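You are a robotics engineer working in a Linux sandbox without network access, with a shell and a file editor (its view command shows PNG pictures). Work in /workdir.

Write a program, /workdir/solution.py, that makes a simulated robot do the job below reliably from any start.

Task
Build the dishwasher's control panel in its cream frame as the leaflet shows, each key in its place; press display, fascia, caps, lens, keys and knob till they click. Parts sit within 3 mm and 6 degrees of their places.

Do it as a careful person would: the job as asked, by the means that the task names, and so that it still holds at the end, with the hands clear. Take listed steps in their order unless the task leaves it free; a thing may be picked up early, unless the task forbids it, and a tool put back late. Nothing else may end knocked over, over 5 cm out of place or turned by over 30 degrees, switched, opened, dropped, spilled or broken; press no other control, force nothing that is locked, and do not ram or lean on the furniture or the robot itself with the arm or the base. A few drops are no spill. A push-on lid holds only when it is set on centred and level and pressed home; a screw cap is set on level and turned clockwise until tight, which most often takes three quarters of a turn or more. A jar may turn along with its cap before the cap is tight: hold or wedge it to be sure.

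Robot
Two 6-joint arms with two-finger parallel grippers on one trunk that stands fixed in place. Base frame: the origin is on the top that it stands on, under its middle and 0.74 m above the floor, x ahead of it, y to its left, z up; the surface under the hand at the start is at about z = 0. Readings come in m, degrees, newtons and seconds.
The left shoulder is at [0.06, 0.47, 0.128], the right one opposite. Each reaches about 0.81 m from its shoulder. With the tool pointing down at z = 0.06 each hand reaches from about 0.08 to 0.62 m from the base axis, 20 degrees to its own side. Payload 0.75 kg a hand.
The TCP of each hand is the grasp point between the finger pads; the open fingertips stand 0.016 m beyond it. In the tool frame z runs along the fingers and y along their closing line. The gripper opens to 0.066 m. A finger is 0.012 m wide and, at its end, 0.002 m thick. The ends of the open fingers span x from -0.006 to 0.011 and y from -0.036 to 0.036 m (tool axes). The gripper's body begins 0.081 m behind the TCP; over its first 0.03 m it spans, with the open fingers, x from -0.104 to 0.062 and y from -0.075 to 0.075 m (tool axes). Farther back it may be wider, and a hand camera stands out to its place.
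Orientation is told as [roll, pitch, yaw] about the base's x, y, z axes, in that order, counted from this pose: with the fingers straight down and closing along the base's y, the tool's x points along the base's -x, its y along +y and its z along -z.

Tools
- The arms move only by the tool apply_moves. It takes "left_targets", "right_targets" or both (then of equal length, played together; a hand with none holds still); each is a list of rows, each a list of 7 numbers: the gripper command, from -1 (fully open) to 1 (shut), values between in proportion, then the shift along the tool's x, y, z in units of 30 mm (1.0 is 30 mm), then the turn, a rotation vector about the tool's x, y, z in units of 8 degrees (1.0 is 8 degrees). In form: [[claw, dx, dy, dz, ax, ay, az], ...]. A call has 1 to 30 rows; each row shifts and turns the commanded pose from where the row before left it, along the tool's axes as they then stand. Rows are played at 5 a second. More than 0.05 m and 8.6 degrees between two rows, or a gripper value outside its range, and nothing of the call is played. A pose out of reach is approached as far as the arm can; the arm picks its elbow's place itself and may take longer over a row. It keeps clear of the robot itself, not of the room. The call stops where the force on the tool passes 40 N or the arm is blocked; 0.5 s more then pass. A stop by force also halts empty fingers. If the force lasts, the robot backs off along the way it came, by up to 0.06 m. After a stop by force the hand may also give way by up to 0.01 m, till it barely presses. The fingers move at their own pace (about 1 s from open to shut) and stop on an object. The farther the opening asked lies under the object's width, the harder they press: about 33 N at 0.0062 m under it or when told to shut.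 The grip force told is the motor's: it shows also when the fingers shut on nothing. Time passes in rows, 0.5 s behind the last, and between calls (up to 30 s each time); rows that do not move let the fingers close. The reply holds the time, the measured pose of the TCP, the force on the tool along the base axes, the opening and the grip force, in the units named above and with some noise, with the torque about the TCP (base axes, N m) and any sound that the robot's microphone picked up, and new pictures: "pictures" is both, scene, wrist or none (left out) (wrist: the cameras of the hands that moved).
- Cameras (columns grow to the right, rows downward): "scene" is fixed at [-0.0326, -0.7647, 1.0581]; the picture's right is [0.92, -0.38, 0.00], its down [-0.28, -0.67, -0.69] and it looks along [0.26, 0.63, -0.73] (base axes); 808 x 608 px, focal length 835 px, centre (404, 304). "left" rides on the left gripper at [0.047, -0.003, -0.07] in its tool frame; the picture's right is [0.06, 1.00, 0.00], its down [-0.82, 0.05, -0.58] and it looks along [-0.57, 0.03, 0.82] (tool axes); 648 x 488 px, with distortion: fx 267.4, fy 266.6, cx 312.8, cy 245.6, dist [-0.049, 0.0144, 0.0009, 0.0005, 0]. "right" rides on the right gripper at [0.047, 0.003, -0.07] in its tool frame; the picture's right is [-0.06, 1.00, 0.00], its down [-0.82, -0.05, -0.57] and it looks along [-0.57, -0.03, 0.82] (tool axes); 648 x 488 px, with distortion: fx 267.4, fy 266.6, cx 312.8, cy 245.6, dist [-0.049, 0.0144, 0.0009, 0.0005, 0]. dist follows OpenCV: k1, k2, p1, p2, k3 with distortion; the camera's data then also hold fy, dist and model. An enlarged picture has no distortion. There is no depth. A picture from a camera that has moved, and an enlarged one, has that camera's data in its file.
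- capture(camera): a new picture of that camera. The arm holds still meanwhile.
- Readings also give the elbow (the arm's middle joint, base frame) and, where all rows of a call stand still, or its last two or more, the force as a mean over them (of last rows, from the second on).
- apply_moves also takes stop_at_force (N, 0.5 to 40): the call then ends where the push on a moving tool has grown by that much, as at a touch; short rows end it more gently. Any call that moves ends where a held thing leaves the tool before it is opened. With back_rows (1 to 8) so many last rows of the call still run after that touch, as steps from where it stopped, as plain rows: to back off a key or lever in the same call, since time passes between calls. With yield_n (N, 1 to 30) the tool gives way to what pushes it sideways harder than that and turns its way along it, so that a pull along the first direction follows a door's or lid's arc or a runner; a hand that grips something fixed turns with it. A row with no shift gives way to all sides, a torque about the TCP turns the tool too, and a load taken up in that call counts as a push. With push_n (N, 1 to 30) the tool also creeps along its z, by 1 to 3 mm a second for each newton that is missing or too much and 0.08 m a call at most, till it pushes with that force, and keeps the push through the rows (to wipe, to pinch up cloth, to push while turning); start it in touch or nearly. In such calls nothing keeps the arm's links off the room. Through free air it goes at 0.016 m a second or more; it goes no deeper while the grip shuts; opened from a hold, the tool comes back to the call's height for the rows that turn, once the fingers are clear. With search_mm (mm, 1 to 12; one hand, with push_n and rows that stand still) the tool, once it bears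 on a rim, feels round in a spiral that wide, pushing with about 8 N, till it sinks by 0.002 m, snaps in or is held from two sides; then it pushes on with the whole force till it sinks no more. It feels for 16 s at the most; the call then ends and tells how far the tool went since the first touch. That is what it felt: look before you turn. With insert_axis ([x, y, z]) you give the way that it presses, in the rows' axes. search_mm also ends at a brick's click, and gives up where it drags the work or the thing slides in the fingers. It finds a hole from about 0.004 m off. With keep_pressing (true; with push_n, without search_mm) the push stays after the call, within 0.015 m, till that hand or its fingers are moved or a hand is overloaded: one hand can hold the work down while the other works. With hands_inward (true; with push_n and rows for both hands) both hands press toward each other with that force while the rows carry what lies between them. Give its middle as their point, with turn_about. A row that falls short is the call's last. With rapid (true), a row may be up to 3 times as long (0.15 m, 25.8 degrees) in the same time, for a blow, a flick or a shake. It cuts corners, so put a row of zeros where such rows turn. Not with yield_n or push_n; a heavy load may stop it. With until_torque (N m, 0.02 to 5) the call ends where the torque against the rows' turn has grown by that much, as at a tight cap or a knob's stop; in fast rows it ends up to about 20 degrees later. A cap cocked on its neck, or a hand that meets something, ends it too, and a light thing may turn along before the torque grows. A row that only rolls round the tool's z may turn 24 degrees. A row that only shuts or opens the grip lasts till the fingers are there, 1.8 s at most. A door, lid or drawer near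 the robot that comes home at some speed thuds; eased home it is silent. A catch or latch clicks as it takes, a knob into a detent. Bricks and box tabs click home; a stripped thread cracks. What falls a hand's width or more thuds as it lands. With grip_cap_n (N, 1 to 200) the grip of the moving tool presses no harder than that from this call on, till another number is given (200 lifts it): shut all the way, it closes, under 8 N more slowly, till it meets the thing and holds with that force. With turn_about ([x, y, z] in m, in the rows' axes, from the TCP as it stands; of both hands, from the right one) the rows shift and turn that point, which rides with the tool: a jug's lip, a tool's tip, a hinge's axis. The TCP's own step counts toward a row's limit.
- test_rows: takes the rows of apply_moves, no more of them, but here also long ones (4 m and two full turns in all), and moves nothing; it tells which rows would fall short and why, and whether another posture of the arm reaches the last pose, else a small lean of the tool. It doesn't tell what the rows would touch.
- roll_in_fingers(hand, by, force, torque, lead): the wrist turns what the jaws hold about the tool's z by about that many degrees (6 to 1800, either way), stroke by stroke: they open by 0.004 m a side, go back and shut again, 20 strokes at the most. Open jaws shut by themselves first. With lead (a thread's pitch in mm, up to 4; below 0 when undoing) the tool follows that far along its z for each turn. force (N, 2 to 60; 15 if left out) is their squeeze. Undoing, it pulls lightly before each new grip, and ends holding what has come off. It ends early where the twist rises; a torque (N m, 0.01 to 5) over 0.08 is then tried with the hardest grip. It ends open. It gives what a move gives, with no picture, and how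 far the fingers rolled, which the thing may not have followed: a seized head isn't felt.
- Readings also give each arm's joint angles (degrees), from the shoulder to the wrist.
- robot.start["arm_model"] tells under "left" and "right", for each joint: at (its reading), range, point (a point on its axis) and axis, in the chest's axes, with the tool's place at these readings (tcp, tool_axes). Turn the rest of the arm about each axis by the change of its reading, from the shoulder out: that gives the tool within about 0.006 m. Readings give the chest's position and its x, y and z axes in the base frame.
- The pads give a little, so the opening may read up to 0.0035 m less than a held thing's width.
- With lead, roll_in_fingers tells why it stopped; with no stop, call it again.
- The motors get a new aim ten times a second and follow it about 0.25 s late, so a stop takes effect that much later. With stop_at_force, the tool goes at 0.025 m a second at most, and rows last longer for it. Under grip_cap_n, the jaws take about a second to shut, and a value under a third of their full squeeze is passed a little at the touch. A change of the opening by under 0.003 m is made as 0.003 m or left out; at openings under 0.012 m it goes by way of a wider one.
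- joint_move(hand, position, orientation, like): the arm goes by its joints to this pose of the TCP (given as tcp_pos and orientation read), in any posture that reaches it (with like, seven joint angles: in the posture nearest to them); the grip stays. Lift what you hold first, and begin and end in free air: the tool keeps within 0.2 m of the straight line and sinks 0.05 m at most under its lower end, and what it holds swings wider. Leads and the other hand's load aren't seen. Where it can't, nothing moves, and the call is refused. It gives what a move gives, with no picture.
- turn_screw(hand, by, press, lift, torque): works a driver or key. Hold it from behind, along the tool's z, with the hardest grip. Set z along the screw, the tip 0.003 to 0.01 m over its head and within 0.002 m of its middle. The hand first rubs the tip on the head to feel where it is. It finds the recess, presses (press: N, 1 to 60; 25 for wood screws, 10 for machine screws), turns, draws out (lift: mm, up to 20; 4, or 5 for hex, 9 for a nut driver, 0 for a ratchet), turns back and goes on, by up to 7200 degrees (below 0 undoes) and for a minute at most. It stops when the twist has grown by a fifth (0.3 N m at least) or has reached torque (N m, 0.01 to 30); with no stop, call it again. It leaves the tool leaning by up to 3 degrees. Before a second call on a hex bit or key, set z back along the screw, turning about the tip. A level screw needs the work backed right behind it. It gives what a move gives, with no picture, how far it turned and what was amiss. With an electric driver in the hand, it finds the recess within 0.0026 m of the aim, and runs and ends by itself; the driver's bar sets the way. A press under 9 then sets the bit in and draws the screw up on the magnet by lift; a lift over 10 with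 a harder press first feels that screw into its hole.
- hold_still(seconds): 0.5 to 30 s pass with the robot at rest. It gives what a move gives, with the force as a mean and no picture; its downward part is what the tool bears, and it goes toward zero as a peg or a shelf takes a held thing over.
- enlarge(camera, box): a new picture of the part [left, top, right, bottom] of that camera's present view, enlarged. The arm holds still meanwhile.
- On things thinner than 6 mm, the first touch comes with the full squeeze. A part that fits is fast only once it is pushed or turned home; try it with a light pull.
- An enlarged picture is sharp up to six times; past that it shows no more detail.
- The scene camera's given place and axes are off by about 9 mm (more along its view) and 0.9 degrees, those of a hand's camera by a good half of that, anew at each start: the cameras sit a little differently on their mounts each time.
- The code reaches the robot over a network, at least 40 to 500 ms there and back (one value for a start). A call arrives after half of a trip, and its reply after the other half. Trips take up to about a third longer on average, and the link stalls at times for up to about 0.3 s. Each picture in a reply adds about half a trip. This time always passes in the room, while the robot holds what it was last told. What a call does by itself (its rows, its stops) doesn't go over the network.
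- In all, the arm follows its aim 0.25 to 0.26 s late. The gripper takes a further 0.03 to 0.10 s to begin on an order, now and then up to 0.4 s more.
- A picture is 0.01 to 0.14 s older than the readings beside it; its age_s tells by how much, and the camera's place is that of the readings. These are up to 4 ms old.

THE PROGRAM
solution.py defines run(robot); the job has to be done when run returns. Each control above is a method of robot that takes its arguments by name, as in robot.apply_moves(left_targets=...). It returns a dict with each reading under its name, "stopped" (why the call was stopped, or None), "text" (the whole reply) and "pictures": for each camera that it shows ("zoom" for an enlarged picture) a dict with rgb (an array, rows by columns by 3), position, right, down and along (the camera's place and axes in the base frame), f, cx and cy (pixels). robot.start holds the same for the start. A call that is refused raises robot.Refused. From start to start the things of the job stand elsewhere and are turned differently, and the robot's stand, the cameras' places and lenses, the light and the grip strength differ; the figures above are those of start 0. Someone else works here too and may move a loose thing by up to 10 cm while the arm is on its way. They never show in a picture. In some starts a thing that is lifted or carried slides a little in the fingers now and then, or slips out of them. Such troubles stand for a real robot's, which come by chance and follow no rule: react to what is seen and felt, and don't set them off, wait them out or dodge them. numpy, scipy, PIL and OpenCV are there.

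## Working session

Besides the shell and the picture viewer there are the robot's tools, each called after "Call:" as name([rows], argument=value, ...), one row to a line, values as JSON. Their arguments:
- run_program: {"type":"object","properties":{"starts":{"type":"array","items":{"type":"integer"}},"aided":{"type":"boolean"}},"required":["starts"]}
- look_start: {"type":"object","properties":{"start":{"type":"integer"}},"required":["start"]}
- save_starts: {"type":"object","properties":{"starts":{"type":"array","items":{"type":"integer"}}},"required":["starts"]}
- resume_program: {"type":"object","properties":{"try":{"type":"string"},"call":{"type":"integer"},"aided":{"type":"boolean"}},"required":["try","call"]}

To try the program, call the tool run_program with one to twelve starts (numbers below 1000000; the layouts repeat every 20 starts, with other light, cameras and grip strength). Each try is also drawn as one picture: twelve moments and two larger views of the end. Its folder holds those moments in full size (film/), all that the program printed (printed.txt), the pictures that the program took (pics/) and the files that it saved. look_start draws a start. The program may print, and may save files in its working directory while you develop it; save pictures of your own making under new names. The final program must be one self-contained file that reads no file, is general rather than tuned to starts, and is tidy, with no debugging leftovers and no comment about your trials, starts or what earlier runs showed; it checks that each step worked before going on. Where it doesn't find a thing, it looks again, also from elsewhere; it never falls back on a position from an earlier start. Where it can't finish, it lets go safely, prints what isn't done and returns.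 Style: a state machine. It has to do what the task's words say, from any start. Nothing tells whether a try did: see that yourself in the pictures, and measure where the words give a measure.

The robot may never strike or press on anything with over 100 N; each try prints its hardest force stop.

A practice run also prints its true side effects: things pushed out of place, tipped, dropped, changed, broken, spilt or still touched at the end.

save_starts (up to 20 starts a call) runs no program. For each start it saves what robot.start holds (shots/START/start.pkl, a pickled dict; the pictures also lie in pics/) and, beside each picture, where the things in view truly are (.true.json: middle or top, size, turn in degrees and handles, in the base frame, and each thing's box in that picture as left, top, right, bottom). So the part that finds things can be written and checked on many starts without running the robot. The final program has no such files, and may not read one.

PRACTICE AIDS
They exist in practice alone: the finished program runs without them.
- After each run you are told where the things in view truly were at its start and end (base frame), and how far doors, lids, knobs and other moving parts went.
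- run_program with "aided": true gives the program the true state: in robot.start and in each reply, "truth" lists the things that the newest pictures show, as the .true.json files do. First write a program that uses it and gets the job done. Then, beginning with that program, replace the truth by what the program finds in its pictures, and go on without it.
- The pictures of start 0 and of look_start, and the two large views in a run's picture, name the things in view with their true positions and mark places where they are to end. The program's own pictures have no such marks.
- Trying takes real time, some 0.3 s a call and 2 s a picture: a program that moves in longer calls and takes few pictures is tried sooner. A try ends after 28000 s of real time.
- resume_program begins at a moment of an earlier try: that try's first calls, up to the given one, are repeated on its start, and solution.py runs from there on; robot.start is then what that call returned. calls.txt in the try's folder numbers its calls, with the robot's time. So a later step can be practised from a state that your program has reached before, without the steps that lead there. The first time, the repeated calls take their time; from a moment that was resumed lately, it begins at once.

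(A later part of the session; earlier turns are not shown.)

View /workdir/runs/032_start322/film.png

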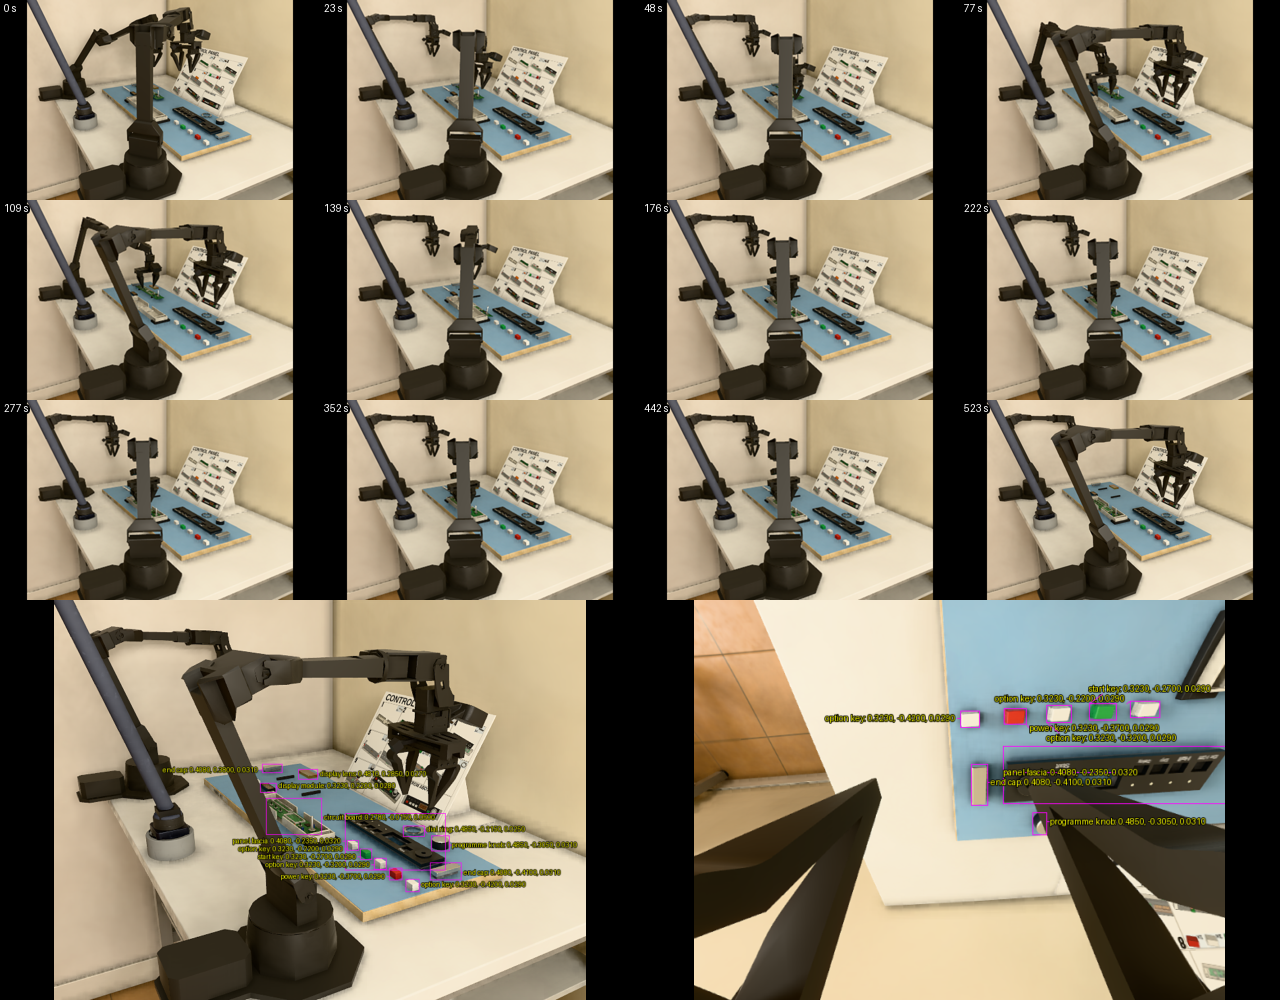

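```bash
cd /workdir && wc -l src/*.py && cat src/i_job.py
```

```text
   97 src/a_head.py
  303 src/b_vision.py
  199 src/c_models.py
   44 src/d_chain.py
  271 src/e_arm.py
   78 src/f_calibration.py
  102 src/g_finding.py
  127 src/h_bench.py
  540 src/i_job.py
 1761 total


# ---------------------------------------------------------------- the job


@dataclass(frozen=True, eq=False)
class Step:
    name: str
    kind: Kind
    seat: np.ndarray    # in the frame's axes


FACE = 16.5 + FASCIA_TOP    # the height of the panel's face
STEPS = [Step('circuit board', BOARD, shifted(0, 0, 8)),
         Step('light guide', GUIDE, shifted(-75, 13, 9.5)),
         Step('display', DISPLAY, shifted(18, 2, 9.5)),
         Step('fascia', FASCIA, shifted(0, 0, FACE - FASCIA_TOP)),
         Step('left end cap', CAP, shifted(-150, 0, 15)),
         Step('right end cap', CAP, shifted(150, 0, 15)),
         Step('lens', LENS, shifted(18, 2, 25)),
         Step('On/Off key', POWER_KEY, shifted(KEY_PLACES[0], KEY_ROW, 25)),
         Step('Half key', OPTION_KEY, shifted(KEY_PLACES[1], KEY_ROW, 25)),
         Step('Dry key', OPTION_KEY, shifted(KEY_PLACES[2], KEY_ROW, 25)),
         Step('Delay key', OPTION_KEY, shifted(KEY_PLACES[3], KEY_ROW, 25)),
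         Step('Start key', START_KEY, shifted(KEY_PLACES[4], KEY_ROW, 25)),
         Step('dial ring', RING, shifted(SHAFT, 0, FACE)),
         Step('knob', KNOB, shifted(SHAFT, 0, 39))]
PATIENCE = 8    # how often one step may go wrong
LANE = 64       # parts pass along the frame this far from its middle
HOLD_DOUBT = np.diag(np.square([0.8, 0.3, 0.6, 0.6, 0.5, 0.5]))
SEAT_DOUBT = np.diag(np.square([0.8, 0.8, 3, 1, 1.5, 0.7]))
SLIDE_DOUBT = np.diag(np.square([6, 0.6, 3, 1, 4, 0.7]))


@dataclass(frozen=True, eq=False)
class Grip:
    """A way to hold a part, in the part's axes."""
    spot: tuple         # the middle between the fingertips
    width: float        # of the part there
    room: float         # beside each finger before they shut
    turn: np.ndarray    # of the hand

    @property
    def pose(self):
        return shifted(*self.spot) @ shifted(z=5 * abs(self.turn[2, 0])) @ self.turn

    def fingers(self):
        """Points in the space that the fingers need."""
        points = [(x, side * (self.width / 2 + y), -z) for x in (-5, 5) for side in (-1, 1) for z in (0, 5, 10, 20)
                  for y in np.linspace(1, self.room + 1.2 + 0.47 * z, 6)]
        return carry(self.pose, points)


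def holds_for(kind):
    """Where to hold a part, its width there and the room for the fingers; the best first."""
    length, width, _ = kind.face
    aside = min(length / 5, 12) if kind.period else 0
    holds = [((0, 0, kind.tips), width, 8), ((0, 0, kind.tips), width, 4)]
    if kind is BOARD:
        return holds + [((6, 2, 2.3), 27.1, 5)]     # by the display's socket
    return holds + [((x, 0, kind.tips + rise), width, room)
                    for rise, room in ((0, 3), (2.5, 4), (2.5, 2)) for x in (aside, -aside, 0)]


class Job:
    """The state machine: each state is a method that returns the name of the next."""

    def __init__(self, robot):
        self.start = robot.start
        self.arms = [Arm(robot, 'left'), Arm(robot, 'right')]
        self.arm = self.arms[0]     # the one at work; the other is parked
        self.bench = None
        self.todo = list(STEPS)
        self.troubles = 0           # in the present step
        self.fumbles = 0            # grips that have failed in it
        self.lying = None           # the part's pose, where it was last known to be
        self.astray = False         # whether it may lie other than flat on the mat
        self.eye = None             # from where it was seen there
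        self.grip = None
        self.relay = False          # whether it must be set down on its way
        self.held = None            # its pose in the fingers
        self.held_doubt = None
        self.left = False           # whether it was left at its seat and may still be there
        self.pressed = False        # whether it has been pressed there

    def run(self):
        state = 'survey'
        while state != 'end':
            try:
                state = getattr(self, state)()
            except Trouble as trouble:
                print(f'{self.todo[0].name if self.todo else "parking"}: {trouble}')
                self.troubles += 1
                if state in ('give_up', 'park'):
                    state = 'park' if self.troubles < PATIENCE + 4 else 'end'
                elif self.troubles > PATIENCE:
                    state = 'give_up'
                else:
                    state = 'survey' if state == 'survey' else trouble.remedy
        print('Not done: ' + ', '.join(step.name for step in self.todo) if self.todo else 'The panel is built.')

    @property
    def kind(self):
        return self.todo[0].kind

    @property
    def seat(self):
        return self.bench.frame @ self.todo[0].seat

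    def use(self, arm):
        if arm is not self.arm:
            self.arm.park()
            self.arm = arm
            if self.bench:
                self.bench.doubt = FRAME_DOUBT
        return arm

    # ---- the survey

    def survey(self):
        """Finds the frame, calibrates both arms on it and looks over the mat."""
        self.bench = Bench(self.find_frame())
        for arm in sorted(self.arms, key=lambda arm: arm is self.arm):
            arm.park()
        pins = sum(self.calibrate(arm) for arm in self.arms[::-1])
        self.bench.frame = self.bench.site @ turned('z', 0 if pins >= 0 else 180)
        self.troubles = 0
        return 'find'

    @property
    def needed(self):
        """The share of the frame's edges that must show; less after each failed survey, as glare hides some."""
        return 0.88 - 0.025 * self.troubles

    def first_looks(self):
        if not self.troubles:
            yield from (arm.placed(self.start['pictures'][arm.side]) for arm in self.arms)
        for arm in self.arms:
            arm.park()
        for x, y in (280, 100), (280, -100), (400, 100), (400, -100), (200, 250), (200, -250):
            yield self.use(self.arms[y < 0]).look_from(hand(x, y, 220 - 10 * self.troubles, 0))

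    def find_frame(self):
        for picture in self.first_looks():
            for _, guess in sightings(picture, FRAME)[:2]:
                fit = fit_frame(picture, guess, self.needed)
                if fit and fit.count > 400:
                    return planar(*fit.pose[:2, 3], MAT_HEIGHT, wrap(yaw_of(fit.pose) + 90, 180) - 90)
        raise Trouble('the frame is nowhere to be seen')

    def calibrate(self, arm):
        site, side = self.bench.site, self.bench.side_of(arm)
        calibration, inward = Calibration(self.use(arm), site, self.needed), 90 + 90 * side
        overviews = [(60, 20, 140, 90, -8), (20, 40, 170, 90, -8), (100, 50, 150, 90, -12)]
        details = [(150, 10, 60, 90, -10), (90, 0, 90, inward, 0), (10, 0, 70, inward, 10),
                   (60, 0, 100, 90 - 80 * side, -10), (30, 20, 55, 90, 0), (110, 20, 120, 90, 0),
                   (80, 0, 70, inward, 5)]
        for views, enough in (overviews, 1), (details, 6):
            for along, *view in views:
                if len(calibration.views) < enough:
                    calibration.add(arm.look_from(site @ hand(side * along, *view)))
        if len(calibration.views) < 4 or calibration.tips is None:
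            raise Trouble(f'the {arm.side} camera cannot make out the frame and the fingers')
        self.look_round(arm)
        return calibration.pins

    def look_round(self, arm):
        bench, heading = self.bench, 90 + 20 * ((self.troubles + 1) % 3 - 1)
        for along, across in (60, 20), (60, 150), (280, 150), (280, 20):
            view = bench.site @ hand(bench.side_of(arm) * along, across, 180, heading)
            bench.lookouts.append(self.use(arm).look_from(view))

    # ---- finding the part

    def find(self):
        place = self.bench.spot(self.kind, self.seat)
        if place is None:
            remedy = 'search' if self.lying is None or self.troubles % 2 else 'look_near'
            raise Trouble('the part is not in sight', remedy)
        self.lying, self.astray = self.facing_like_seat(place, min(self.kind.period, 180)), False
        return 'approach'

    def search(self):
        """Looks over the whole mat anew."""
        self.bench.lookouts, self.bench.ruled_out = [], []
        for arm in sorted(self.arms, key=lambda arm: arm is not self.arm):
            self.look_round(arm)
        return 'find'

    def look_near(self):
        """Looks from two sides at the place where the part was last known to be."""
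        bench, kind = self.bench, self.kind
        nearest = min(self.arms, key=lambda arm: np.linalg.norm(arm.shoulder - self.lying[:3, 3]))
        arm = self.use(self.arm if self.left else nearest)
        around = at_height(levelled(self.lying), MAT_HEIGHT)
        pictures = []
        for heading in 90 + 90 * bench.side_of(arm), 90 - 15 * bench.side_of(arm) * (self.troubles % 3):
            above = planar(*around[:3, 3], yaw_of(bench.site) + heading) @ hand(-20, 0, 150, 0)
            bench.lookouts.append(arm.look_from(above))
            pictures.append(arm.enlarge(kind.corners(shifted(z=15) @ around, 55)))
        bench.see_frame(bench.lookouts[-1], [(kind.shape, self.seat)] * self.left)
        holes = [bench.frame @ step.seat for step in self.todo if step.kind.face == kind.face]
        pose = bench.hunt(pictures, kind, around, holes)
        if self.left and (pose is None or (self.sits(pose, 4) and not self.pressed)):
            return 'press' if kind.press else 'feel'
        if pose is None:
            return 'find'
        self.lying, self.astray = self.facing_like_seat(pose, kind.period), True
        self.left &= apart(pose, self.seat) < 25
        return 'approach'

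    def facing_like_seat(self, pose, period):
        """Of the poses that look the same after each period, the one that is least turned from the seat."""
        turn = wrap(yaw_of(self.seat) - yaw_of(pose))
        return pose @ turned('z', turn - (wrap(turn, period) if period else 0))

    # ---- picking it up

    def stances(self, *places):
        """Arms, with turns of the hand in the part's axes, that can hold it at all places; the most natural first."""
        spare = (180,) if self.kind.period else (180, 45, -45, 90, -90)
        for swing, lean in itertools.product((0,) + spare, (0, 10, 20, -15)):
            for arm in sorted(self.arms, key=lambda arm: np.linalg.norm(arm.shoulder - places[0][:3, 3])):
                inward = 180 * (carry(inverse(self.bench.frame), arm.shoulder)[0] > 0)
                turn = hand(0, 0, 0, inward + swing, lean)
                if all(arm.reaches(shifted(z=lift) @ place @ turn) for place in places for lift in (5, 55)):
                    yield arm, turn

    def choose_grip(self):
        """Picks an arm and a grip, if possible for the whole way; after a fumble, another grip."""
        holds = holds_for(self.kind)
        holds = holds[self.fumbles % len(holds):] + holds
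        ways = (False, self.seat), (True, self.middle_place())
        for slack, (self.relay, goal) in itertools.product((0, 2, 5), ways):
            for (arm, turn), hold in itertools.product(self.stances(self.lying, goal), holds):
                self.grip = Grip(*hold, turn)
                if self.bench.has_room(carry(shifted(z=slack) @ self.lying, self.grip.fingers())).all():
                    return arm
        raise Trouble('the fingers cannot get at the part', 'look_near')

    def in_lane(self, along):
        return rigid(self.seat[:3, :3], carry(self.bench.site, (along, LANE, 0)))

    def middle_place(self):
        middle = np.mean([arm.shoulder for arm in self.arms], axis=0)
        return self.in_lane(carry(inverse(self.bench.site), middle)[0])

    def over_part(self, height):
        """The pose for the grip, raised till the fingertips are that far over the part."""
        return self.lying @ shifted(z=self.kind.face[2] - self.kind.tips + height) @ self.grip.pose

    def approach(self):
        """Goes over the part and sees exactly how it lies."""
        arm, kind, bench = self.use(self.choose_grip()), self.kind, self.bench
        arm.travel(self.over_part(24), self.grip.width + 2 * self.grip.room)
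        picture = arm.enlarge(kind.corners(self.lying, 15))
        step = 170 / max(kind.face)
        yaws = ticks(90 if kind.face[0] < 30 and not self.astray else 14, step) if kind.period else [0]
        yaws = np.r_[yaws, yaws + 180] if kind.period == 360 else yaws
        groups = [self.lying @ turned('z', yaw) @ grid_of((max(9, min(kind.face[0] / 5, 18)), 9), 0.8) for yaw in yaws]
        doubt = (2, 2, 2, 3, 3, 3) if self.astray else (3, 3, 1.5, 0.4, 0.4, 3)
        fit = best_fit(picture, kind.shape, self.lying, groups, doubt, [(bench.built, bench.frame)] * self.astray)
        inside, around = colour_shares(picture, kind, fit.pose)
        if fit.share < 0.68 or inside < kind.cover or (around > 0.4 and not self.astray):
            bench.ruled_out.append(self.lying)
            raise Trouble('the part is not where it was seen', 'look_near')
        askew = abs(wrap(yaw_of(inverse(self.lying) @ fit.pose))) > 25
        self.lying = fit.pose if self.astray else levelled(fit.pose)
        self.eye = picture.pose[:3, 3]
        if askew:
            self.lying = self.facing_like_seat(self.lying, kind.period)
        return 'approach' if askew else 'grasp'

    def grasp(self):
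        arm, kind, grip = self.arm, self.kind, self.grip
        self.fumbles += 1
        arm.settle(self.over_part(6), min(grip.room / 3, 2), 1.0, 3.0)
        if kind.face[0] < 100 and not self.astray:
            self.feel_mat()
        goal = self.lying @ grip.pose
        arm.move(goal, pace=8)
        for height in 0.8, 2.0:
            arm.settle(goal, across=1.8, turn=1.0, height=height, tries=3)
        if (arm.pose - goal)[2, 3] > 3.5:
            raise Trouble('something is in the way of the fingers')
        arm.grip(0)
        if not self.holds():
            raise Trouble('the fingers did not get hold of it')
        self.fumbles, self.left = self.fumbles - 1, False
        twist = twist_of(grip.pose @ inverse(arm.pose) @ self.lying)
        self.held = inverse(grip.pose) @ pose_of(twist * (1, 0, 1, 1, 1, 0))
        self.bench.forget(kind, self.lying)
        return 'set_down' if self.relay else 'bring'

    def feel_mat(self):
        """Touches the mat on both sides of the part, which tells its height better than the camera does."""
        arm, touch = self.arm, self.lying @ shifted(z=-self.grip.spot[2]) @ self.grip.pose
        arm.move(shifted(z=-3.5) @ touch, pace=6, touching=True)
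        if (arm.pose - touch)[2, 3] > 1 and arm.force[2] < 5:
            arm.push(shifted(z=-3.5) @ touch, [5, 7, 7])
        rise = (arm.pose - touch)[2, 3]
        if rise > 4.5:
            raise Trouble('something is in the way of the fingers')
        ray = self.eye - carry(self.lying, (0, 0, self.kind.face[2]))
        self.lying = shifted(*ray * min(rise, 3) / ray[2]) @ self.lying

    def holds(self):
        return -4.5 < self.arm.opening - self.grip.width < 2.5

    def check_hold(self):
        if not self.holds():
            raise Trouble('it slipped out of the fingers')

    # ---- carrying it

    def carry_to(self, place):
        start = levelled(self.arm.pose @ self.held)
        height = max(self.bench.top_along(self.kind, start, place) + 16 - min(self.grip.spot[2], 0), start[2, 3])
        self.arm.move(*[at_height(pose, height) @ inverse(self.held) for pose in (start, place)], pace=25)
        self.check_hold()

    def let_go(self):
        arm = self.arm
        self.lying = arm.pose @ self.held
        arm.grip(self.grip.width + 5)
        self.held = None
        arm.move(shifted(z=self.kind.face[2] - self.kind.tips + 12) @ arm.pose, pace=12)

    def set_down(self):
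        """Puts the part on a free place of the mat, from where a hand can take it to its seat."""
        arm, pose = self.arm, inverse(self.held)
        places = (place for place in self.bench.free_places(self.kind, self.middle_place())
                  if arm.reaches(place @ pose, 30) and any(self.stances(place, self.seat)))
        place = next(places, None)
        if place is None:
            place = at_height(levelled(self.lying), MAT_HEIGHT)
        self.carry_to(place)
        arm.move(shifted(z=-2.5) @ place @ pose, pace=8, touching=True)
        self.let_go()
        self.lying, self.astray = at_height(levelled(self.lying), MAT_HEIGHT), False
        return 'approach'

    def bring(self):
        """Carries the part alongside the frame, looks at both, and only then takes it over its seat."""
        along, side = carry(inverse(self.bench.site), self.seat[:3, 3])[0], self.bench.side_of(self.arm)
        halts = [self.in_lane(along + side * back) for back in range(0, 120, 10)]
        self.carry_to(next((halt for halt in halts if self.arm.reaches(shifted(z=50) @ halt @ inverse(self.held))),
                           halts[-1]))
        self.held_doubt = HOLD_DOUBT * (6 if self.troubles else 1)
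        if not self.measure(over_mat=True):
            raise Trouble('the frame cannot be made out')
        self.carry_to(self.seat)
        return 'align'

    def pictures_of(self, pose):
        """A wide picture, and one that is enlarged as far as the part allows."""
        wide = self.arm.capture()
        return wide, wide if self.kind.face[0] > 90 else self.arm.enlarge(self.kind.corners(pose, 12))

    def slid_fit(self, picture, guess):
        """The best fit of a part that may have slid between the fingers."""
        shape, pitches = self.kind.shape, ticks(15, min(3, 150 / self.kind.face[0]))
        groups = [guess @ turned('y', pitch) @ grid_of((15, 0, 6), 0.6) for pitch in pitches]
        return best_of(Fit([picture], shape, guess, SLIDE_DOUBT, picture.reaches(2), start=start)
                       for start in likely_poses([picture], shape, groups)[:11])

    def measure(self, over_mat=False):
        """Sees anew how the part sits in the fingers, and the frame; tells whether that was seen too."""
        arm, kind = self.arm, self.kind
        guess = arm.pose @ self.held
        wide, close = self.pictures_of(guess)
        part = Fit([close], kind.shape, guess, self.held_doubt, close.reaches(1.5))
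        if part.merit < 0.85 or part.strain > 4 or over_mat:
            slid = self.slid_fit(close, guess)
            if slid.merit > part.merit + (0.08 if part.strain < 4 else -0.05):
                moved = np.linalg.norm(kind.corners(slid.pose) - kind.corners(guess), axis=1).max() > 1.5
                if moved and not over_mat and self.troubles < 3:   # the panel's edges are easily taken for the part's
                    raise Trouble('it may have slid in the fingers', 'bring')
                part = slid if over_mat or part.share < 0.6 else part
        if part.share < 0.6:
            raise Trouble('the part cannot be made out in the fingers')
        self.held = inverse(arm.pose) @ part.pose
        self.held_doubt = part.covariance + np.diag(np.square([0.3, 0.1, 0.2, 0.2, 0.2, 0.2]))
        return self.bench.see_frame(wide, [(kind.shape, part.pose)])

    # ---- fitting it

    def over_seat(self, height):
        """The hand's pose for the part over its seat, a little toward the shoulder: it strays outward as it sinks."""
        inward = 0.3 * unit((self.arm.shoulder - self.seat[:3, 3])[:2])
        return shifted(*inward) @ self.seat @ shifted(z=height) @ inverse(self.held)

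    def height(self):
        """How far the held part is over its seat."""
        return (inverse(self.seat) @ self.arm.pose @ self.held)[2, 3]

    def align(self):
        arm, kind = self.arm, self.kind
        clear = kind.entry + kind.brim
        self.measure()
        if kind is FASCIA:      # the shaft passes through it long before it meets the frame
            arm.settle(self.over_seat(28), 0.8, 0.4, 2.5)
        arm.move(self.over_seat(clear + 4), pace=10)
        self.measure()
        arm.settle(self.over_seat(clear + 2.5), 0.6, math.degrees(0.8 / max(kind.face)) + 0.03, 1.2, tries=8)
        self.check_hold()
        if self.height() > clear + 7:
            raise Trouble('it stands on something')
        return 'insert'

    def insert(self):
        """Lowers the part; where it stands on a rim, rubs it round till it sinks."""
        arm, kind = self.arm, self.kind
        lowest = max(kind.entry - kind.tips if kind.press else 0, 1.3)
        for radius in 0, 2.5, 4.5:
            if radius:
                arm.rub(self.over_seat(self.height() - 1), radius, 5)
            if not arm.clicked:
                arm.move(self.over_seat(0), pace=3, touching=True)
            self.check_hold()
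            if arm.clicked or self.height() < (kind.entry + lowest) / 2:
                self.let_go()
                return 'check'
        raise Trouble('it did not go in')

    def check(self):
        """Looks whether the part sits in its place."""
        arm, kind, bench = self.arm, self.kind, self.bench
        if arm.clicked:
            return 'advance'
        self.left, self.pressed = True, False
        arm.claw = -1.0
        arm.move(self.seat @ shifted(z=kind.face[2] + 30) @ self.grip.turn)
        wide, close = self.pictures_of(self.seat)
        seen = bench.see_frame(wide, [(kind.shape, self.seat)])
        fit = best_of(Fit([close], kind.shape, self.seat, SEAT_DOUBT, close.reaches(reach),
                          [(bench.built, bench.frame)], self.seat @ shifted(z=rise))
                      for reach, rise in ((3, 0), (1, 0), (1, 2)))
        inside, _ = colour_shares(close, kind, fit.pose, seated=True)
        if fit.share < 0.6 or inside < kind.cover or not self.sits(fit.pose, 2.5 if seen else 4):
            raise Trouble('it does not seem to sit in its place', 'look_near')
        return 'press' if kind.press else 'feel'

    def sits(self, pose, leeway):
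        """Whether a pose, as a camera sees it, may be the seat."""
        miss = inverse(self.seat) @ pose
        turn = wrap(yaw_of(miss), self.kind.period) if self.kind.period else 0
        straight = max(tilt_of(miss), abs(turn)) < max(4.5, 250 / max(self.kind.face))
        return straight and np.hypot(*miss[:2, 3]) < leeway and -3.5 < miss[2, 3] < 5.5

    def touch(self, along, across):
        """Sets the shut fingers on the part; gives their pose if it were home, and how much higher they are."""
        arm, turn = self.arm, self.grip.turn
        by_middle = self.seat @ shifted(along, across, self.kind.face[2]) @ turn
        by_edge = by_middle @ shifted(x=5 * np.sign(round(turn[2, 0], 2)))     # leaning fingers touch with an edge
        spot = by_edge if self.kind.face[0] < 90 else at_height(by_middle, by_edge[2, 3])
        self.pressed = True
        arm.claw = 1.0
        arm.move(shifted(z=14) @ spot)
        arm.settle(shifted(z=8) @ spot, across=1.5, turn=2, height=3)
        arm.move(spot, pace=5, touching=True)
        for force in 8, 12, 16, 20:
            arm.push(spot, [force - 2, force, force])
            height = (arm.pose - spot)[2, 3]
            if arm.force[2] > 5.5 or -0.5 < height < 1.2:
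                break
        if not -2.5 < height < 6:
            self.left = False
            raise Trouble('the fingers do not feel it in its place', 'look_near')
        return spot, height

    def feel(self):
        """Feels whether a part that does not click is down; where it is not, rubs on it."""
        arm = self.arm
        for radius in 2.5, 4.5, 0:
            down = True
            for place in self.kind.spots:
                spot, height = self.touch(*place)
                down &= height < 2.1
                if height >= 2.1 and radius:
                    arm.rub(shifted(z=height) @ spot, radius, 6)
                arm.move(shifted(z=18) @ spot, pace=12)
            if down:
                return 'advance'
        raise Trouble('it is not down in its place', 'look_near')

    def press(self):
        """Presses on the part, harder and harder, till it clicks."""
        arm, kind = self.arm, self.kind
        spot, height = self.touch(*kind.spots[0])
        if height > 3:      # it stands on the rim of its hole
            arm.rub(shifted(z=height) @ spot, 3.5, 6)
        for force in np.arange(kind.press, 54, 6):
            if arm.clicked or arm.push(spot, force - np.array([6, 4, 2, 0, 0])):
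                break
        arm.move(spot, shifted(z=20) @ spot, pace=20)
        if not arm.clicked:
            raise Trouble('it did not click', 'look_near')
        return 'advance'

    def advance(self):
        step = self.todo.pop(0)
        self.bench.built.include(step.kind.shape, step.seat)
        self.bench.ruled_out = []
        self.troubles = self.fumbles = 0
        self.lying, self.left, self.arm.clicked = None, False, False
        return 'find' if self.todo else 'park'

    # ---- when things go wrong

    def recover(self):
        arm = self.arm
        if self.held is not None and arm.clicked:
            self.let_go()
        if arm.clicked:
            return 'advance'
        if self.held is not None and self.holds():
            return 'set_down' if self.relay or self.troubles % 2 == 0 else 'bring'
        dropped, self.held = self.held, None
        arm.release()
        if dropped is not None:
            self.lying = arm.pose @ dropped
            if apart(self.lying, self.seat) < 25:
                arm.travel(at_height(self.seat @ self.grip.turn, TRAVEL))
                return 'check'
        return 'find' if self.lying is None else 'look_near'

    def give_up(self):
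        if self.held is not None and self.holds():
            self.set_down()
        return 'park'

    def park(self):
        self.arm.release()
        self.arm.park()
        return 'end'


def run(robot):
    Job(robot).run()
```

```bash
cd /workdir && cut -c1-170 runs/032_start322/calls.txt | sed -n 30,140p
```

```text
30 60.5 s apply_moves
31 64.3 s apply_moves
32 64.6 s capture
33 69.7 s apply_moves
34 70.0 s capture
35 74.3 s apply_moves
36 74.6 s capture
37 76.9 s apply_moves
38 77.2 s capture
39 83.5 s apply_moves
40 83.8 s capture
41 88.0 s apply_moves
42 88.3 s capture
43 90.2 s apply_moves
44 92.2 s apply_moves
45 92.4 s capture
46 94.6 s apply_moves
47 94.9 s capture
48 97.4 s apply_moves
49 97.7 s capture
50 100.0 s apply_moves
51 100.3 s capture
52 109.2 s apply_moves
53 109.5 s enlarge
54 112.2 s apply_moves
55 114.0 s apply_moves
56 115.5 s apply_moves
57 117.2 s apply_moves
58 118.8 s apply_moves
59 122.8 s apply_moves
60 123.1 s capture
61 124.7 s apply_moves
62 126.3 s apply_moves
63 130.2 s apply_moves
64 134.2 s apply_moves
65 134.5 s capture
66 134.9 s enlarge
67 139.3 s apply_moves
68 139.5 s capture
69 139.9 s enlarge
70 148.0 s apply_moves
71 148.3 s enlarge
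72 151.2 s apply_moves
73 152.8 s apply_moves
74 154.5 s apply_moves
75 156.1 s apply_moves
76 157.5 s apply_moves
77 159.7 s apply_moves
78 160.0 s capture
79 163.4 s apply_moves
80 163.6 s capture
81 165.8 s apply_moves
82 166.1 s capture
83 167.8 s apply_moves
84 169.8 s apply_moves
85 170.8 s apply_moves
86 172.1 s apply_moves
87 173.9 s apply_moves
88 175.6 s apply_moves
89 175.9 s capture
90 177.3 s apply_moves
91 178.9 s apply_moves
92 180.9 s apply_moves
93 181.1 s capture
94 181.6 s enlarge
95 186.3 s apply_moves
96 186.6 s capture
97 187.0 s enlarge
98 195.2 s apply_moves
99 195.4 s enlarge
100 198.2 s apply_moves
101 199.9 s apply_moves
102 201.8 s apply_moves
103 204.5 s apply_moves
104 204.8 s capture
105 208.2 s apply_moves
106 208.5 s capture
107 210.4 s apply_moves
108 210.7 s capture
109 212.4 s apply_moves
110 214.2 s apply_moves
111 215.8 s apply_moves
112 217.4 s apply_moves
113 219.0 s apply_moves
114 220.6 s apply_moves
115 222.2 s apply_moves
116 223.8 s apply_moves
117 225.8 s apply_moves
118 226.8 s apply_moves
119 228.1 s apply_moves
120 229.9 s apply_moves
121 231.5 s apply_moves
122 231.8 s capture
123 233.2 s apply_moves
124 234.8 s apply_moves
125 236.7 s apply_moves
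126 237.0 s capture
127 237.4 s enlarge
128 241.3 s apply_moves
129 241.6 s capture
130 242.0 s enlarge
131 249.5 s apply_moves
132 249.8 s enlarge
133 252.6 s apply_moves
134 254.4 s apply_moves
135 256.0 s apply_moves
136 257.5 s apply_moves
137 259.8 s apply_moves
138 261.4 s apply_moves
139 263.3 s apply_moves
140 263.6 s capture
```

```bash
cd /workdir && cat src/a_head.py src/d_chain.py src/e_arm.py
```

```text
"""Builds the dishwasher's control panel in its frame, in the leaflet's order."""
import copy
import itertools
import math
import re
from dataclasses import dataclass

import cv2
import numpy as np
from scipy.optimize import least_squares
from scipy.spatial import cKDTree
from scipy.spatial.transform import Rotation

# ---------------------------------------------------------------- geometry
# Lengths are in millimetres, poses are 4 x 4 matrices.


def rigid(rotation=None, shift=(0, 0, 0)):
    pose = np.eye(4)
    if rotation is not None:
        pose[:3, :3] = rotation
    pose[:3, 3] = shift
    return pose


def shifted(x=0.0, y=0.0, z=0.0):
    return rigid(None, (x, y, z))


def turned(axis, degrees):
    return rigid(Rotation.from_euler(axis, degrees, degrees=True).as_matrix())


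def planar(x, y, z, yaw):
    return shifted(x, y, z) @ turned('z', yaw)


def inverse(pose):
    return rigid(pose[:3, :3].T, -pose[:3, :3].T @ pose[:3, 3])


def carry(pose, points):
    return np.asarray(points, float) @ pose[:3, :3].T + pose[:3, 3]


def pose_of(twist):
    """The pose for a shift (mm) and a rotation vector (degrees)."""
    return rigid(Rotation.from_rotvec(twist[3:], degrees=True).as_matrix(), twist[:3])


def twist_of(pose):
    return np.r_[pose[:3, 3], Rotation.from_matrix(pose[:3, :3]).as_rotvec(degrees=True)]


def ticks(span, step):
    return np.arange(-(span // step), span // step + 1) * step


def grid_of(spans, step):
    """All poses whose first twist values lie within the spans, a step apart; the middle one is nil."""
    axes = [ticks(span, size) for span, size in zip(spans, np.broadcast_to(step, len(spans)))]
    twists = np.stack(np.meshgrid(*axes, *[0] * (6 - len(spans)), indexing='ij'), -1).reshape(-1, 6)
    poses = np.tile(np.eye(4), (len(twists), 1, 1))
    poses[:, :3, :3] = Rotation.from_rotvec(twists[:, 3:], degrees=True).as_matrix()
    poses[:, :3, 3] = twists[:, :3]
    return poses


def yaw_of(pose):
    return math.degrees(math.atan2(pose[1, 0] - pose[0, 1], pose[0, 0] + pose[1, 1]))


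def tilt_of(pose):
    return math.degrees(math.acos(np.clip(pose[2, 2], -1, 1)))


def at_height(pose, height):
    return shifted(z=height - pose[2, 3]) @ pose


def levelled(pose):
    return planar(*pose[:3, 3], yaw_of(pose))


def apart(first, second):
    """How far two poses are from each other, seen from above."""
    return float(np.linalg.norm((first - second)[:2, 3]))


def wrap(angle, period=360.0):
    return (angle + period / 2) % period - period / 2


def unit(vectors):
    vectors = np.asarray(vectors, float)
    return vectors / np.maximum(np.linalg.norm(vectors, axis=-1, keepdims=True), 1e-12)



# ---------------------------------------------------------------- kinematics

JOINTS = [0, 1, 3, 4, 5, 6]     # the listed joints that move
DOWN = turned('y', 180)         # the tool with its fingers straight down


class Chain:
    """The six joints of an arm; angles are in degrees."""

    def __init__(self, model, chest):
        self.home = np.array(model['at'])[JOINTS]
        self.limits = np.array(model['range'])[JOINTS]
        self.points = carry(chest, 1000 * np.array(model['point'])[JOINTS])
        self.axes = unit(np.array(model['axis'])[JOINTS]) @ chest[:3, :3].T
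        axes = Rotation.from_matrix(np.array(model['tool_axes']).T).as_matrix()
        self.tool = chest @ rigid(axes, 1000 * np.array(model['tcp']))

    def pose_and_slopes(self, angles):
        """The tool's pose, and its shift and turn for each degree of each joint."""
        turns = Rotation.from_rotvec(self.axes * (angles - self.home)[:, None], degrees=True).as_matrix()
        pose, axes, points = np.eye(4), [], []
        for turn, axis, point in zip(turns, self.axes, self.points):
            axes.append(pose[:3, :3] @ axis)
            points.append(carry(pose, point))
            pose = pose @ rigid(turn, point - turn @ point)
        pose = pose @ self.tool
        return pose, np.c_[np.radians(np.cross(axes, pose[:3, 3] - points)), axes].T

    def pose(self, angles):
        return self.pose_and_slopes(angles)[0]

    def solve(self, goal, angles):
        """The angles for a pose, found from nearby ones; None where the arm falls short."""
        angles = np.array(angles, float)
        for _ in range(40):
            pose, slopes = self.pose_and_slopes(angles)
            turn = twist_of(goal @ inverse(pose))[3:]
            step = np.linalg.lstsq(slopes, np.r_[goal[:3, 3] - pose[:3, 3], turn], rcond=1e-5)[0]
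            angles += step * min(1, 20 / max(np.abs(step).max(), 1e-9))
            if np.abs(step).max() < 1e-3:
                return angles if np.abs(goal - pose).max() < 0.1 else None
        return None


# ---------------------------------------------------------------- an arm

TIPS = shifted(3.6, 0, 16.0)    # the middle of the fingertips, from the TCP
WIDE_OPEN = 66.0
MAT_HEIGHT = 22.0
TRAVEL = MAT_HEIGHT + 72        # the height at which empty fingertips clear everything
ROW_UNITS = np.array([30, 30, 30, 8, 8, 8])
STIFFNESS = np.array([80, 270, 250, 55, 90, 30])    # of the joints, in N m a radian


class Trouble(Exception):
    """Something has not worked; the remedy is the state to go on with."""

    def __init__(self, reason, remedy='recover'):
        super().__init__(reason)
        self.remedy = remedy


def hand(x, y, z, heading, lean=0.0):
    """Fingertips that point down, leaning toward the heading; the camera is behind them."""
    return planar(x, y, z, heading) @ turned('y', -lean) @ DOWN


def claw_for(opening):
    return float(np.clip(1 - 2 * opening / WIDE_OPEN, -1, 1))


class Arm:
    """An arm with its camera. Its poses are those of the fingertips, with the readings' errors taken out."""

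    def __init__(self, robot, side):
        self.robot, self.side = robot, side
        start = robot.start
        chest = rigid(np.array(start['chest axes']).T, 1000 * np.array(start['chest position']))
        self.chain = Chain(start['arm_model'][side], chest)
        self.angles = self.chain.home
        self._read(start)
        self.aim = self.told        # the commanded pose, less the arm's droop
        self.claw = -1.0
        self.friction = np.array([0.08, 0.62, 0.3, 0.08, 0.06, 0.05])    # how far each joint trails its aim
        self.heading = np.zeros(6)  # which way each joint went last
        self.clicked = False
        data = start['pictures'][side]
        self.lens = data['f'], np.array([data['cx'], data['cy']]), np.array(data['rgb'].shape[1::-1])
        self.shoulder = self.chain.points[1]
        self.told_mount = inverse(self.told) @ Picture(start['pictures'][side]).pose
        self.set_errors(np.zeros(15))

    def set_errors(self, errors):
        """Takes the errors of the arm's foot (4 values), its joints (5) and the camera's mount (6)."""
        self.errors = errors
        self.foot = planar(*errors[:4])
        self.offsets = np.r_[0, errors[4:9]]
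        self.mount = inverse(TIPS) @ self.told_mount @ pose_of(errors[9:])

    def pose_at(self, angles):
        return self.foot @ self.chain.pose(angles + self.offsets) @ TIPS

    @property
    def pose(self):
        return self.pose_at(self.angles)

    def angles_for(self, pose, near=None):
        """The joint readings that put the fingertips at a pose; None where it is out of reach."""
        goal = inverse(self.foot) @ pose @ inverse(TIPS)
        if near is None:
            near = self.chain.home.copy()
            home, slopes = self.chain.pose_and_slopes(near)
            near[5] += yaw_of(inverse(home) @ goal) * (slopes[3:, 5] @ home[:3, 2])
        angles = self.chain.solve(goal, near)
        if angles is None:
            return None
        angles = angles - self.offsets
        angles[5] = wrap(angles[5])
        low, high = self.chain.limits.T
        return angles if ((angles > low + 2) & (angles < high - 2)).all() else None

    def reaches(self, pose, bend=40):
        """Whether a pose can be had with the elbow still well bent."""
        angles = self.angles_for(pose)
        return angles is not None and angles[2] > bend

    def drawn_in(self, pose):
        """A pose to look from, moved toward the shoulder till it is within reach."""
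        for _ in range(40):
            if self.reaches(pose):
                break
            pose = shifted(*10 * unit((self.shoulder - pose[:3, 3])[:2])) @ pose
        return pose

    # ---- calls

    def _read(self, reply):
        turn = Rotation.from_euler('xyz', reply[self.side + '_orientation'], degrees=True).as_matrix()
        self.told = rigid(turn, 1000 * np.array(reply[self.side + '_tcp_pos'])) @ DOWN
        listed = np.array(reply[self.side + '_joint angles'])[JOINTS]
        angles = self.chain.solve(self.told, listed)
        self.angles = listed if angles is None else angles
        self.opening = 1000 * reply[self.side + '_opening']
        self.force = np.array(reply[self.side + '_force'])
        self.stopped = reply['stopped']

    def _call(self, control, **arguments):
        try:
            reply = getattr(self.robot, control)(**arguments)
        except self.robot.Refused as refusal:
            self.aim = self.told
            raise Trouble(f'a call was refused ({refusal})') from None
        self.clicked |= bool(re.search('heard:.*(snap|click)', reply['text']))
        return reply

    def play(self, aims):
        """Commands the TCP through poses; tells whether it was stopped on the way."""
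        rows = []
        for aim in aims:
            twist = twist_of(inverse(self.aim) @ aim)
            count = int(max(np.linalg.norm(twist[:3]) / 49, np.linalg.norm(twist[3:]) / 8.5)) + 1
            part = pose_of(twist / count)
            for step in [part] * (count - 1) + [inverse(np.linalg.matrix_power(part, count - 1)) @ pose_of(twist)]:
                rows.append([self.claw] + (twist_of(step) / ROW_UNITS).tolist())
            self.aim = aim
        for first in range(0, len(rows), 30):
            self._read(self._call('apply_moves', **{self.side + '_targets': rows[first:first + 30]}))
            if self.stopped:
                self.aim = self.told
                return True
        return False

    # ---- moves

    def _way(self, start, angles, goal, pace):
        """Joint angles along a straight way."""
        end = self.angles_for(goal)
        if end is None:
            raise Trouble(f'the {self.side} hand cannot reach {np.round(goal[:3, 3])}')
        shift = goal[:3, 3] - start[:3, 3]
        swing = np.linalg.norm(self.chain.pose_and_slopes(angles)[1][3:] @ (end - angles))
        count = int(max(np.linalg.norm(shift) / pace, swing / 7.5)) + 1
        way = []
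        for share in np.arange(1, count) / count:
            near = angles + share * (end - angles)
            between = self.angles_for(rigid(self.pose_at(near)[:3, :3], start[:3, 3] + share * shift), near)
            way.append(near if between is None else between)
        return way + [end]

    def _led(self, way):
        """Aims that lead each joint along a way by its friction, and leave them slack at the end."""
        aims, self.heading = [], np.zeros(6)
        for before, angles in zip(way, way[1:] + way[-1:]):
            self.heading = np.where(np.abs(angles - before) > 0.03, np.sign(angles - before), self.heading)
            aims.append(angles + self.heading * self.friction)
        return aims + way[-1:]

    def _bend(self, angles):
        """How far each joint's aim must lie beyond it for the fingertips to push down with a newton."""
        pose, slopes = self.chain.pose_and_slopes(angles)
        rise = slopes[2] + np.cross(np.radians(slopes[3:].T), (pose @ TIPS - pose)[:3, 3])[:, 2]
        return -np.degrees(np.degrees(rise) / 1000 / STIFFNESS)

    def move(self, *goals, pace=40.0, touching=False):
        """Goes straight from pose to pose. In free air, it then notes how far the arm droops."""
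        start, way = self.pose, [self.angles]
        for goal in goals:
            way += self._way(start, way[-1], goal, pace)
            way.append(way[-1])
            start = goal
        if self.play([self.chain.pose(angles) for angles in self._led(way)]):
            raise Trouble(self.stopped.split(';')[0])
        if touching:
            return
        x, y, z = (self.told - self.aim)[:3, 3]
        if math.hypot(x, y, max(z, 0)) > 22:
            self.play([self.told])
            raise Trouble('something is in the way of the hand')
        self.aim = self.told

    def travel(self, goal, opening=WIDE_OPEN):
        """Takes the empty hand to a pose by a way that clears everything; the fingers move only up there."""
        for margin in 10, 16, 16:
            if self.pose[2, 3] < TRAVEL - margin:
                self.move(self.drawn_in(at_height(self.pose, TRAVEL)))
        self.claw = claw_for(opening)
        above = [self.drawn_in(at_height(goal, TRAVEL))] if goal[2, 3] < TRAVEL - 3 else []
        self.move(*above, goal)

    def look_from(self, pose):
        self.travel(self.drawn_in(pose))
        return self.capture()

    def park(self):
        x, y, _ = self.shoulder
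        self.travel(hand(x + 240, y, 200, 0))

    def settle(self, goal, across=0.6, turn=0.3, height=1.5, tries=6):
        """Repeats a small move in free air till the readings are close; learns the friction meanwhile."""
        borne, angles, short = self.force[2], self.angles_for(goal), 0
        for _ in range(tries):
            miss = twist_of(inverse(rigid(None, goal[:3, 3])) @ self.pose @ inverse(rigid(goal[:3, :3])))
            close = np.hypot(*miss[:2]) < across and abs(miss[2]) < height and abs(miss[5]) < turn
            if close or self.force[2] > borne + 8 or short > 12:
                break
            before = self.heading
            self.move(goal)
            short += (self.pose - goal)[2, 3]
            overshoot = (self.angles - angles) * self.heading * (before * self.heading < 0)
            self.friction = np.maximum(self.friction - np.clip(0.05 * overshoot, -0.02, 0.02), 0)

    def push(self, pose, forces):
        """Bears straight down at a pose with one force after the other; tells whether it was stopped."""
        angles = self.angles_for(pose, self.angles)
        if angles is None:
            raise Trouble(f'the {self.side} hand cannot reach the place to press')
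        return self.play([self.chain.pose(angles + force * self._bend(angles)) for force in forces])

    def rub(self, pose, radius, force):
        """Bears down lightly and circles round a pose, wider and then narrower again."""
        turns = np.linspace(0, 1, 25)[1:]
        circle = radius * np.minimum(2.5 * turns, 1) * np.minimum(6 - 6 * turns, 1) * np.exp(6j * np.pi * turns)
        way = [self.angles_for(shifted(c.real, c.imag) @ pose, self.angles) for c in circle]
        way = [self.angles] + [angles for angles in way if angles is not None]
        if self.play([self.chain.pose(angles + force * self._bend(self.angles)) for angles in self._led(way)]):
            raise Trouble(self.stopped.split(';')[0])

    def grip(self, opening):
        """Stops pushing on anything, and sets the fingers."""
        if np.abs(self.told - self.aim).max() > 0.5:
            self.play([self.told])
        self.claw = claw_for(opening)
        self.play([self.aim] * 2)

    def release(self):
        """Lets go of whatever the fingers may have shut on."""
        if self.claw == 1 and self.opening > 2:
            self.grip(self.opening + 5)

    # ---- pictures

    def placed(self, data):
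        picture = Picture(data)
        picture.pose = self.pose @ self.mount
        view = inverse(self.mount)
        for side in (-1, 1):
            picture.blank(clip_ahead(carry(view, finger_shadow(self.opening, side))))
        return picture

    def capture(self):
        return self.placed(self._call('capture', camera=self.side)['pictures'][self.side])

    def enlarge(self, points):
        """An enlarged picture of the region round some points."""
        focal, centre, size = self.lens
        ahead = carry(inverse(self.pose @ self.mount), points)
        pixels = centre + focal * ahead[:, :2] / np.maximum(ahead[:, 2:], 10)
        low, high = np.clip([pixels.min(0), pixels.max(0)], 0, size)
        half = size / 2 * np.clip(((high - low) / size).max(), 0.25, 1)
        middle = np.clip((low + high) / 2, half, size - half)
        box = np.r_[middle - half, middle + half].astype(int).tolist()
        return self.placed(self._call('enlarge', camera=self.side, box=box)['pictures']['zoom'])


def clip_ahead(polygon, near=5.0):
    """The part of a polygon that lies in front of the camera."""
    kept = []
    for a, b in zip(np.roll(polygon, 1, 0), polygon):
        if (a[2] > near) != (b[2] > near):
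            kept.append(a + (b - a) * (near - a[2]) / (b[2] - a[2]))
        if b[2] > near:
            kept.append(b)
    return np.array(kept)
```

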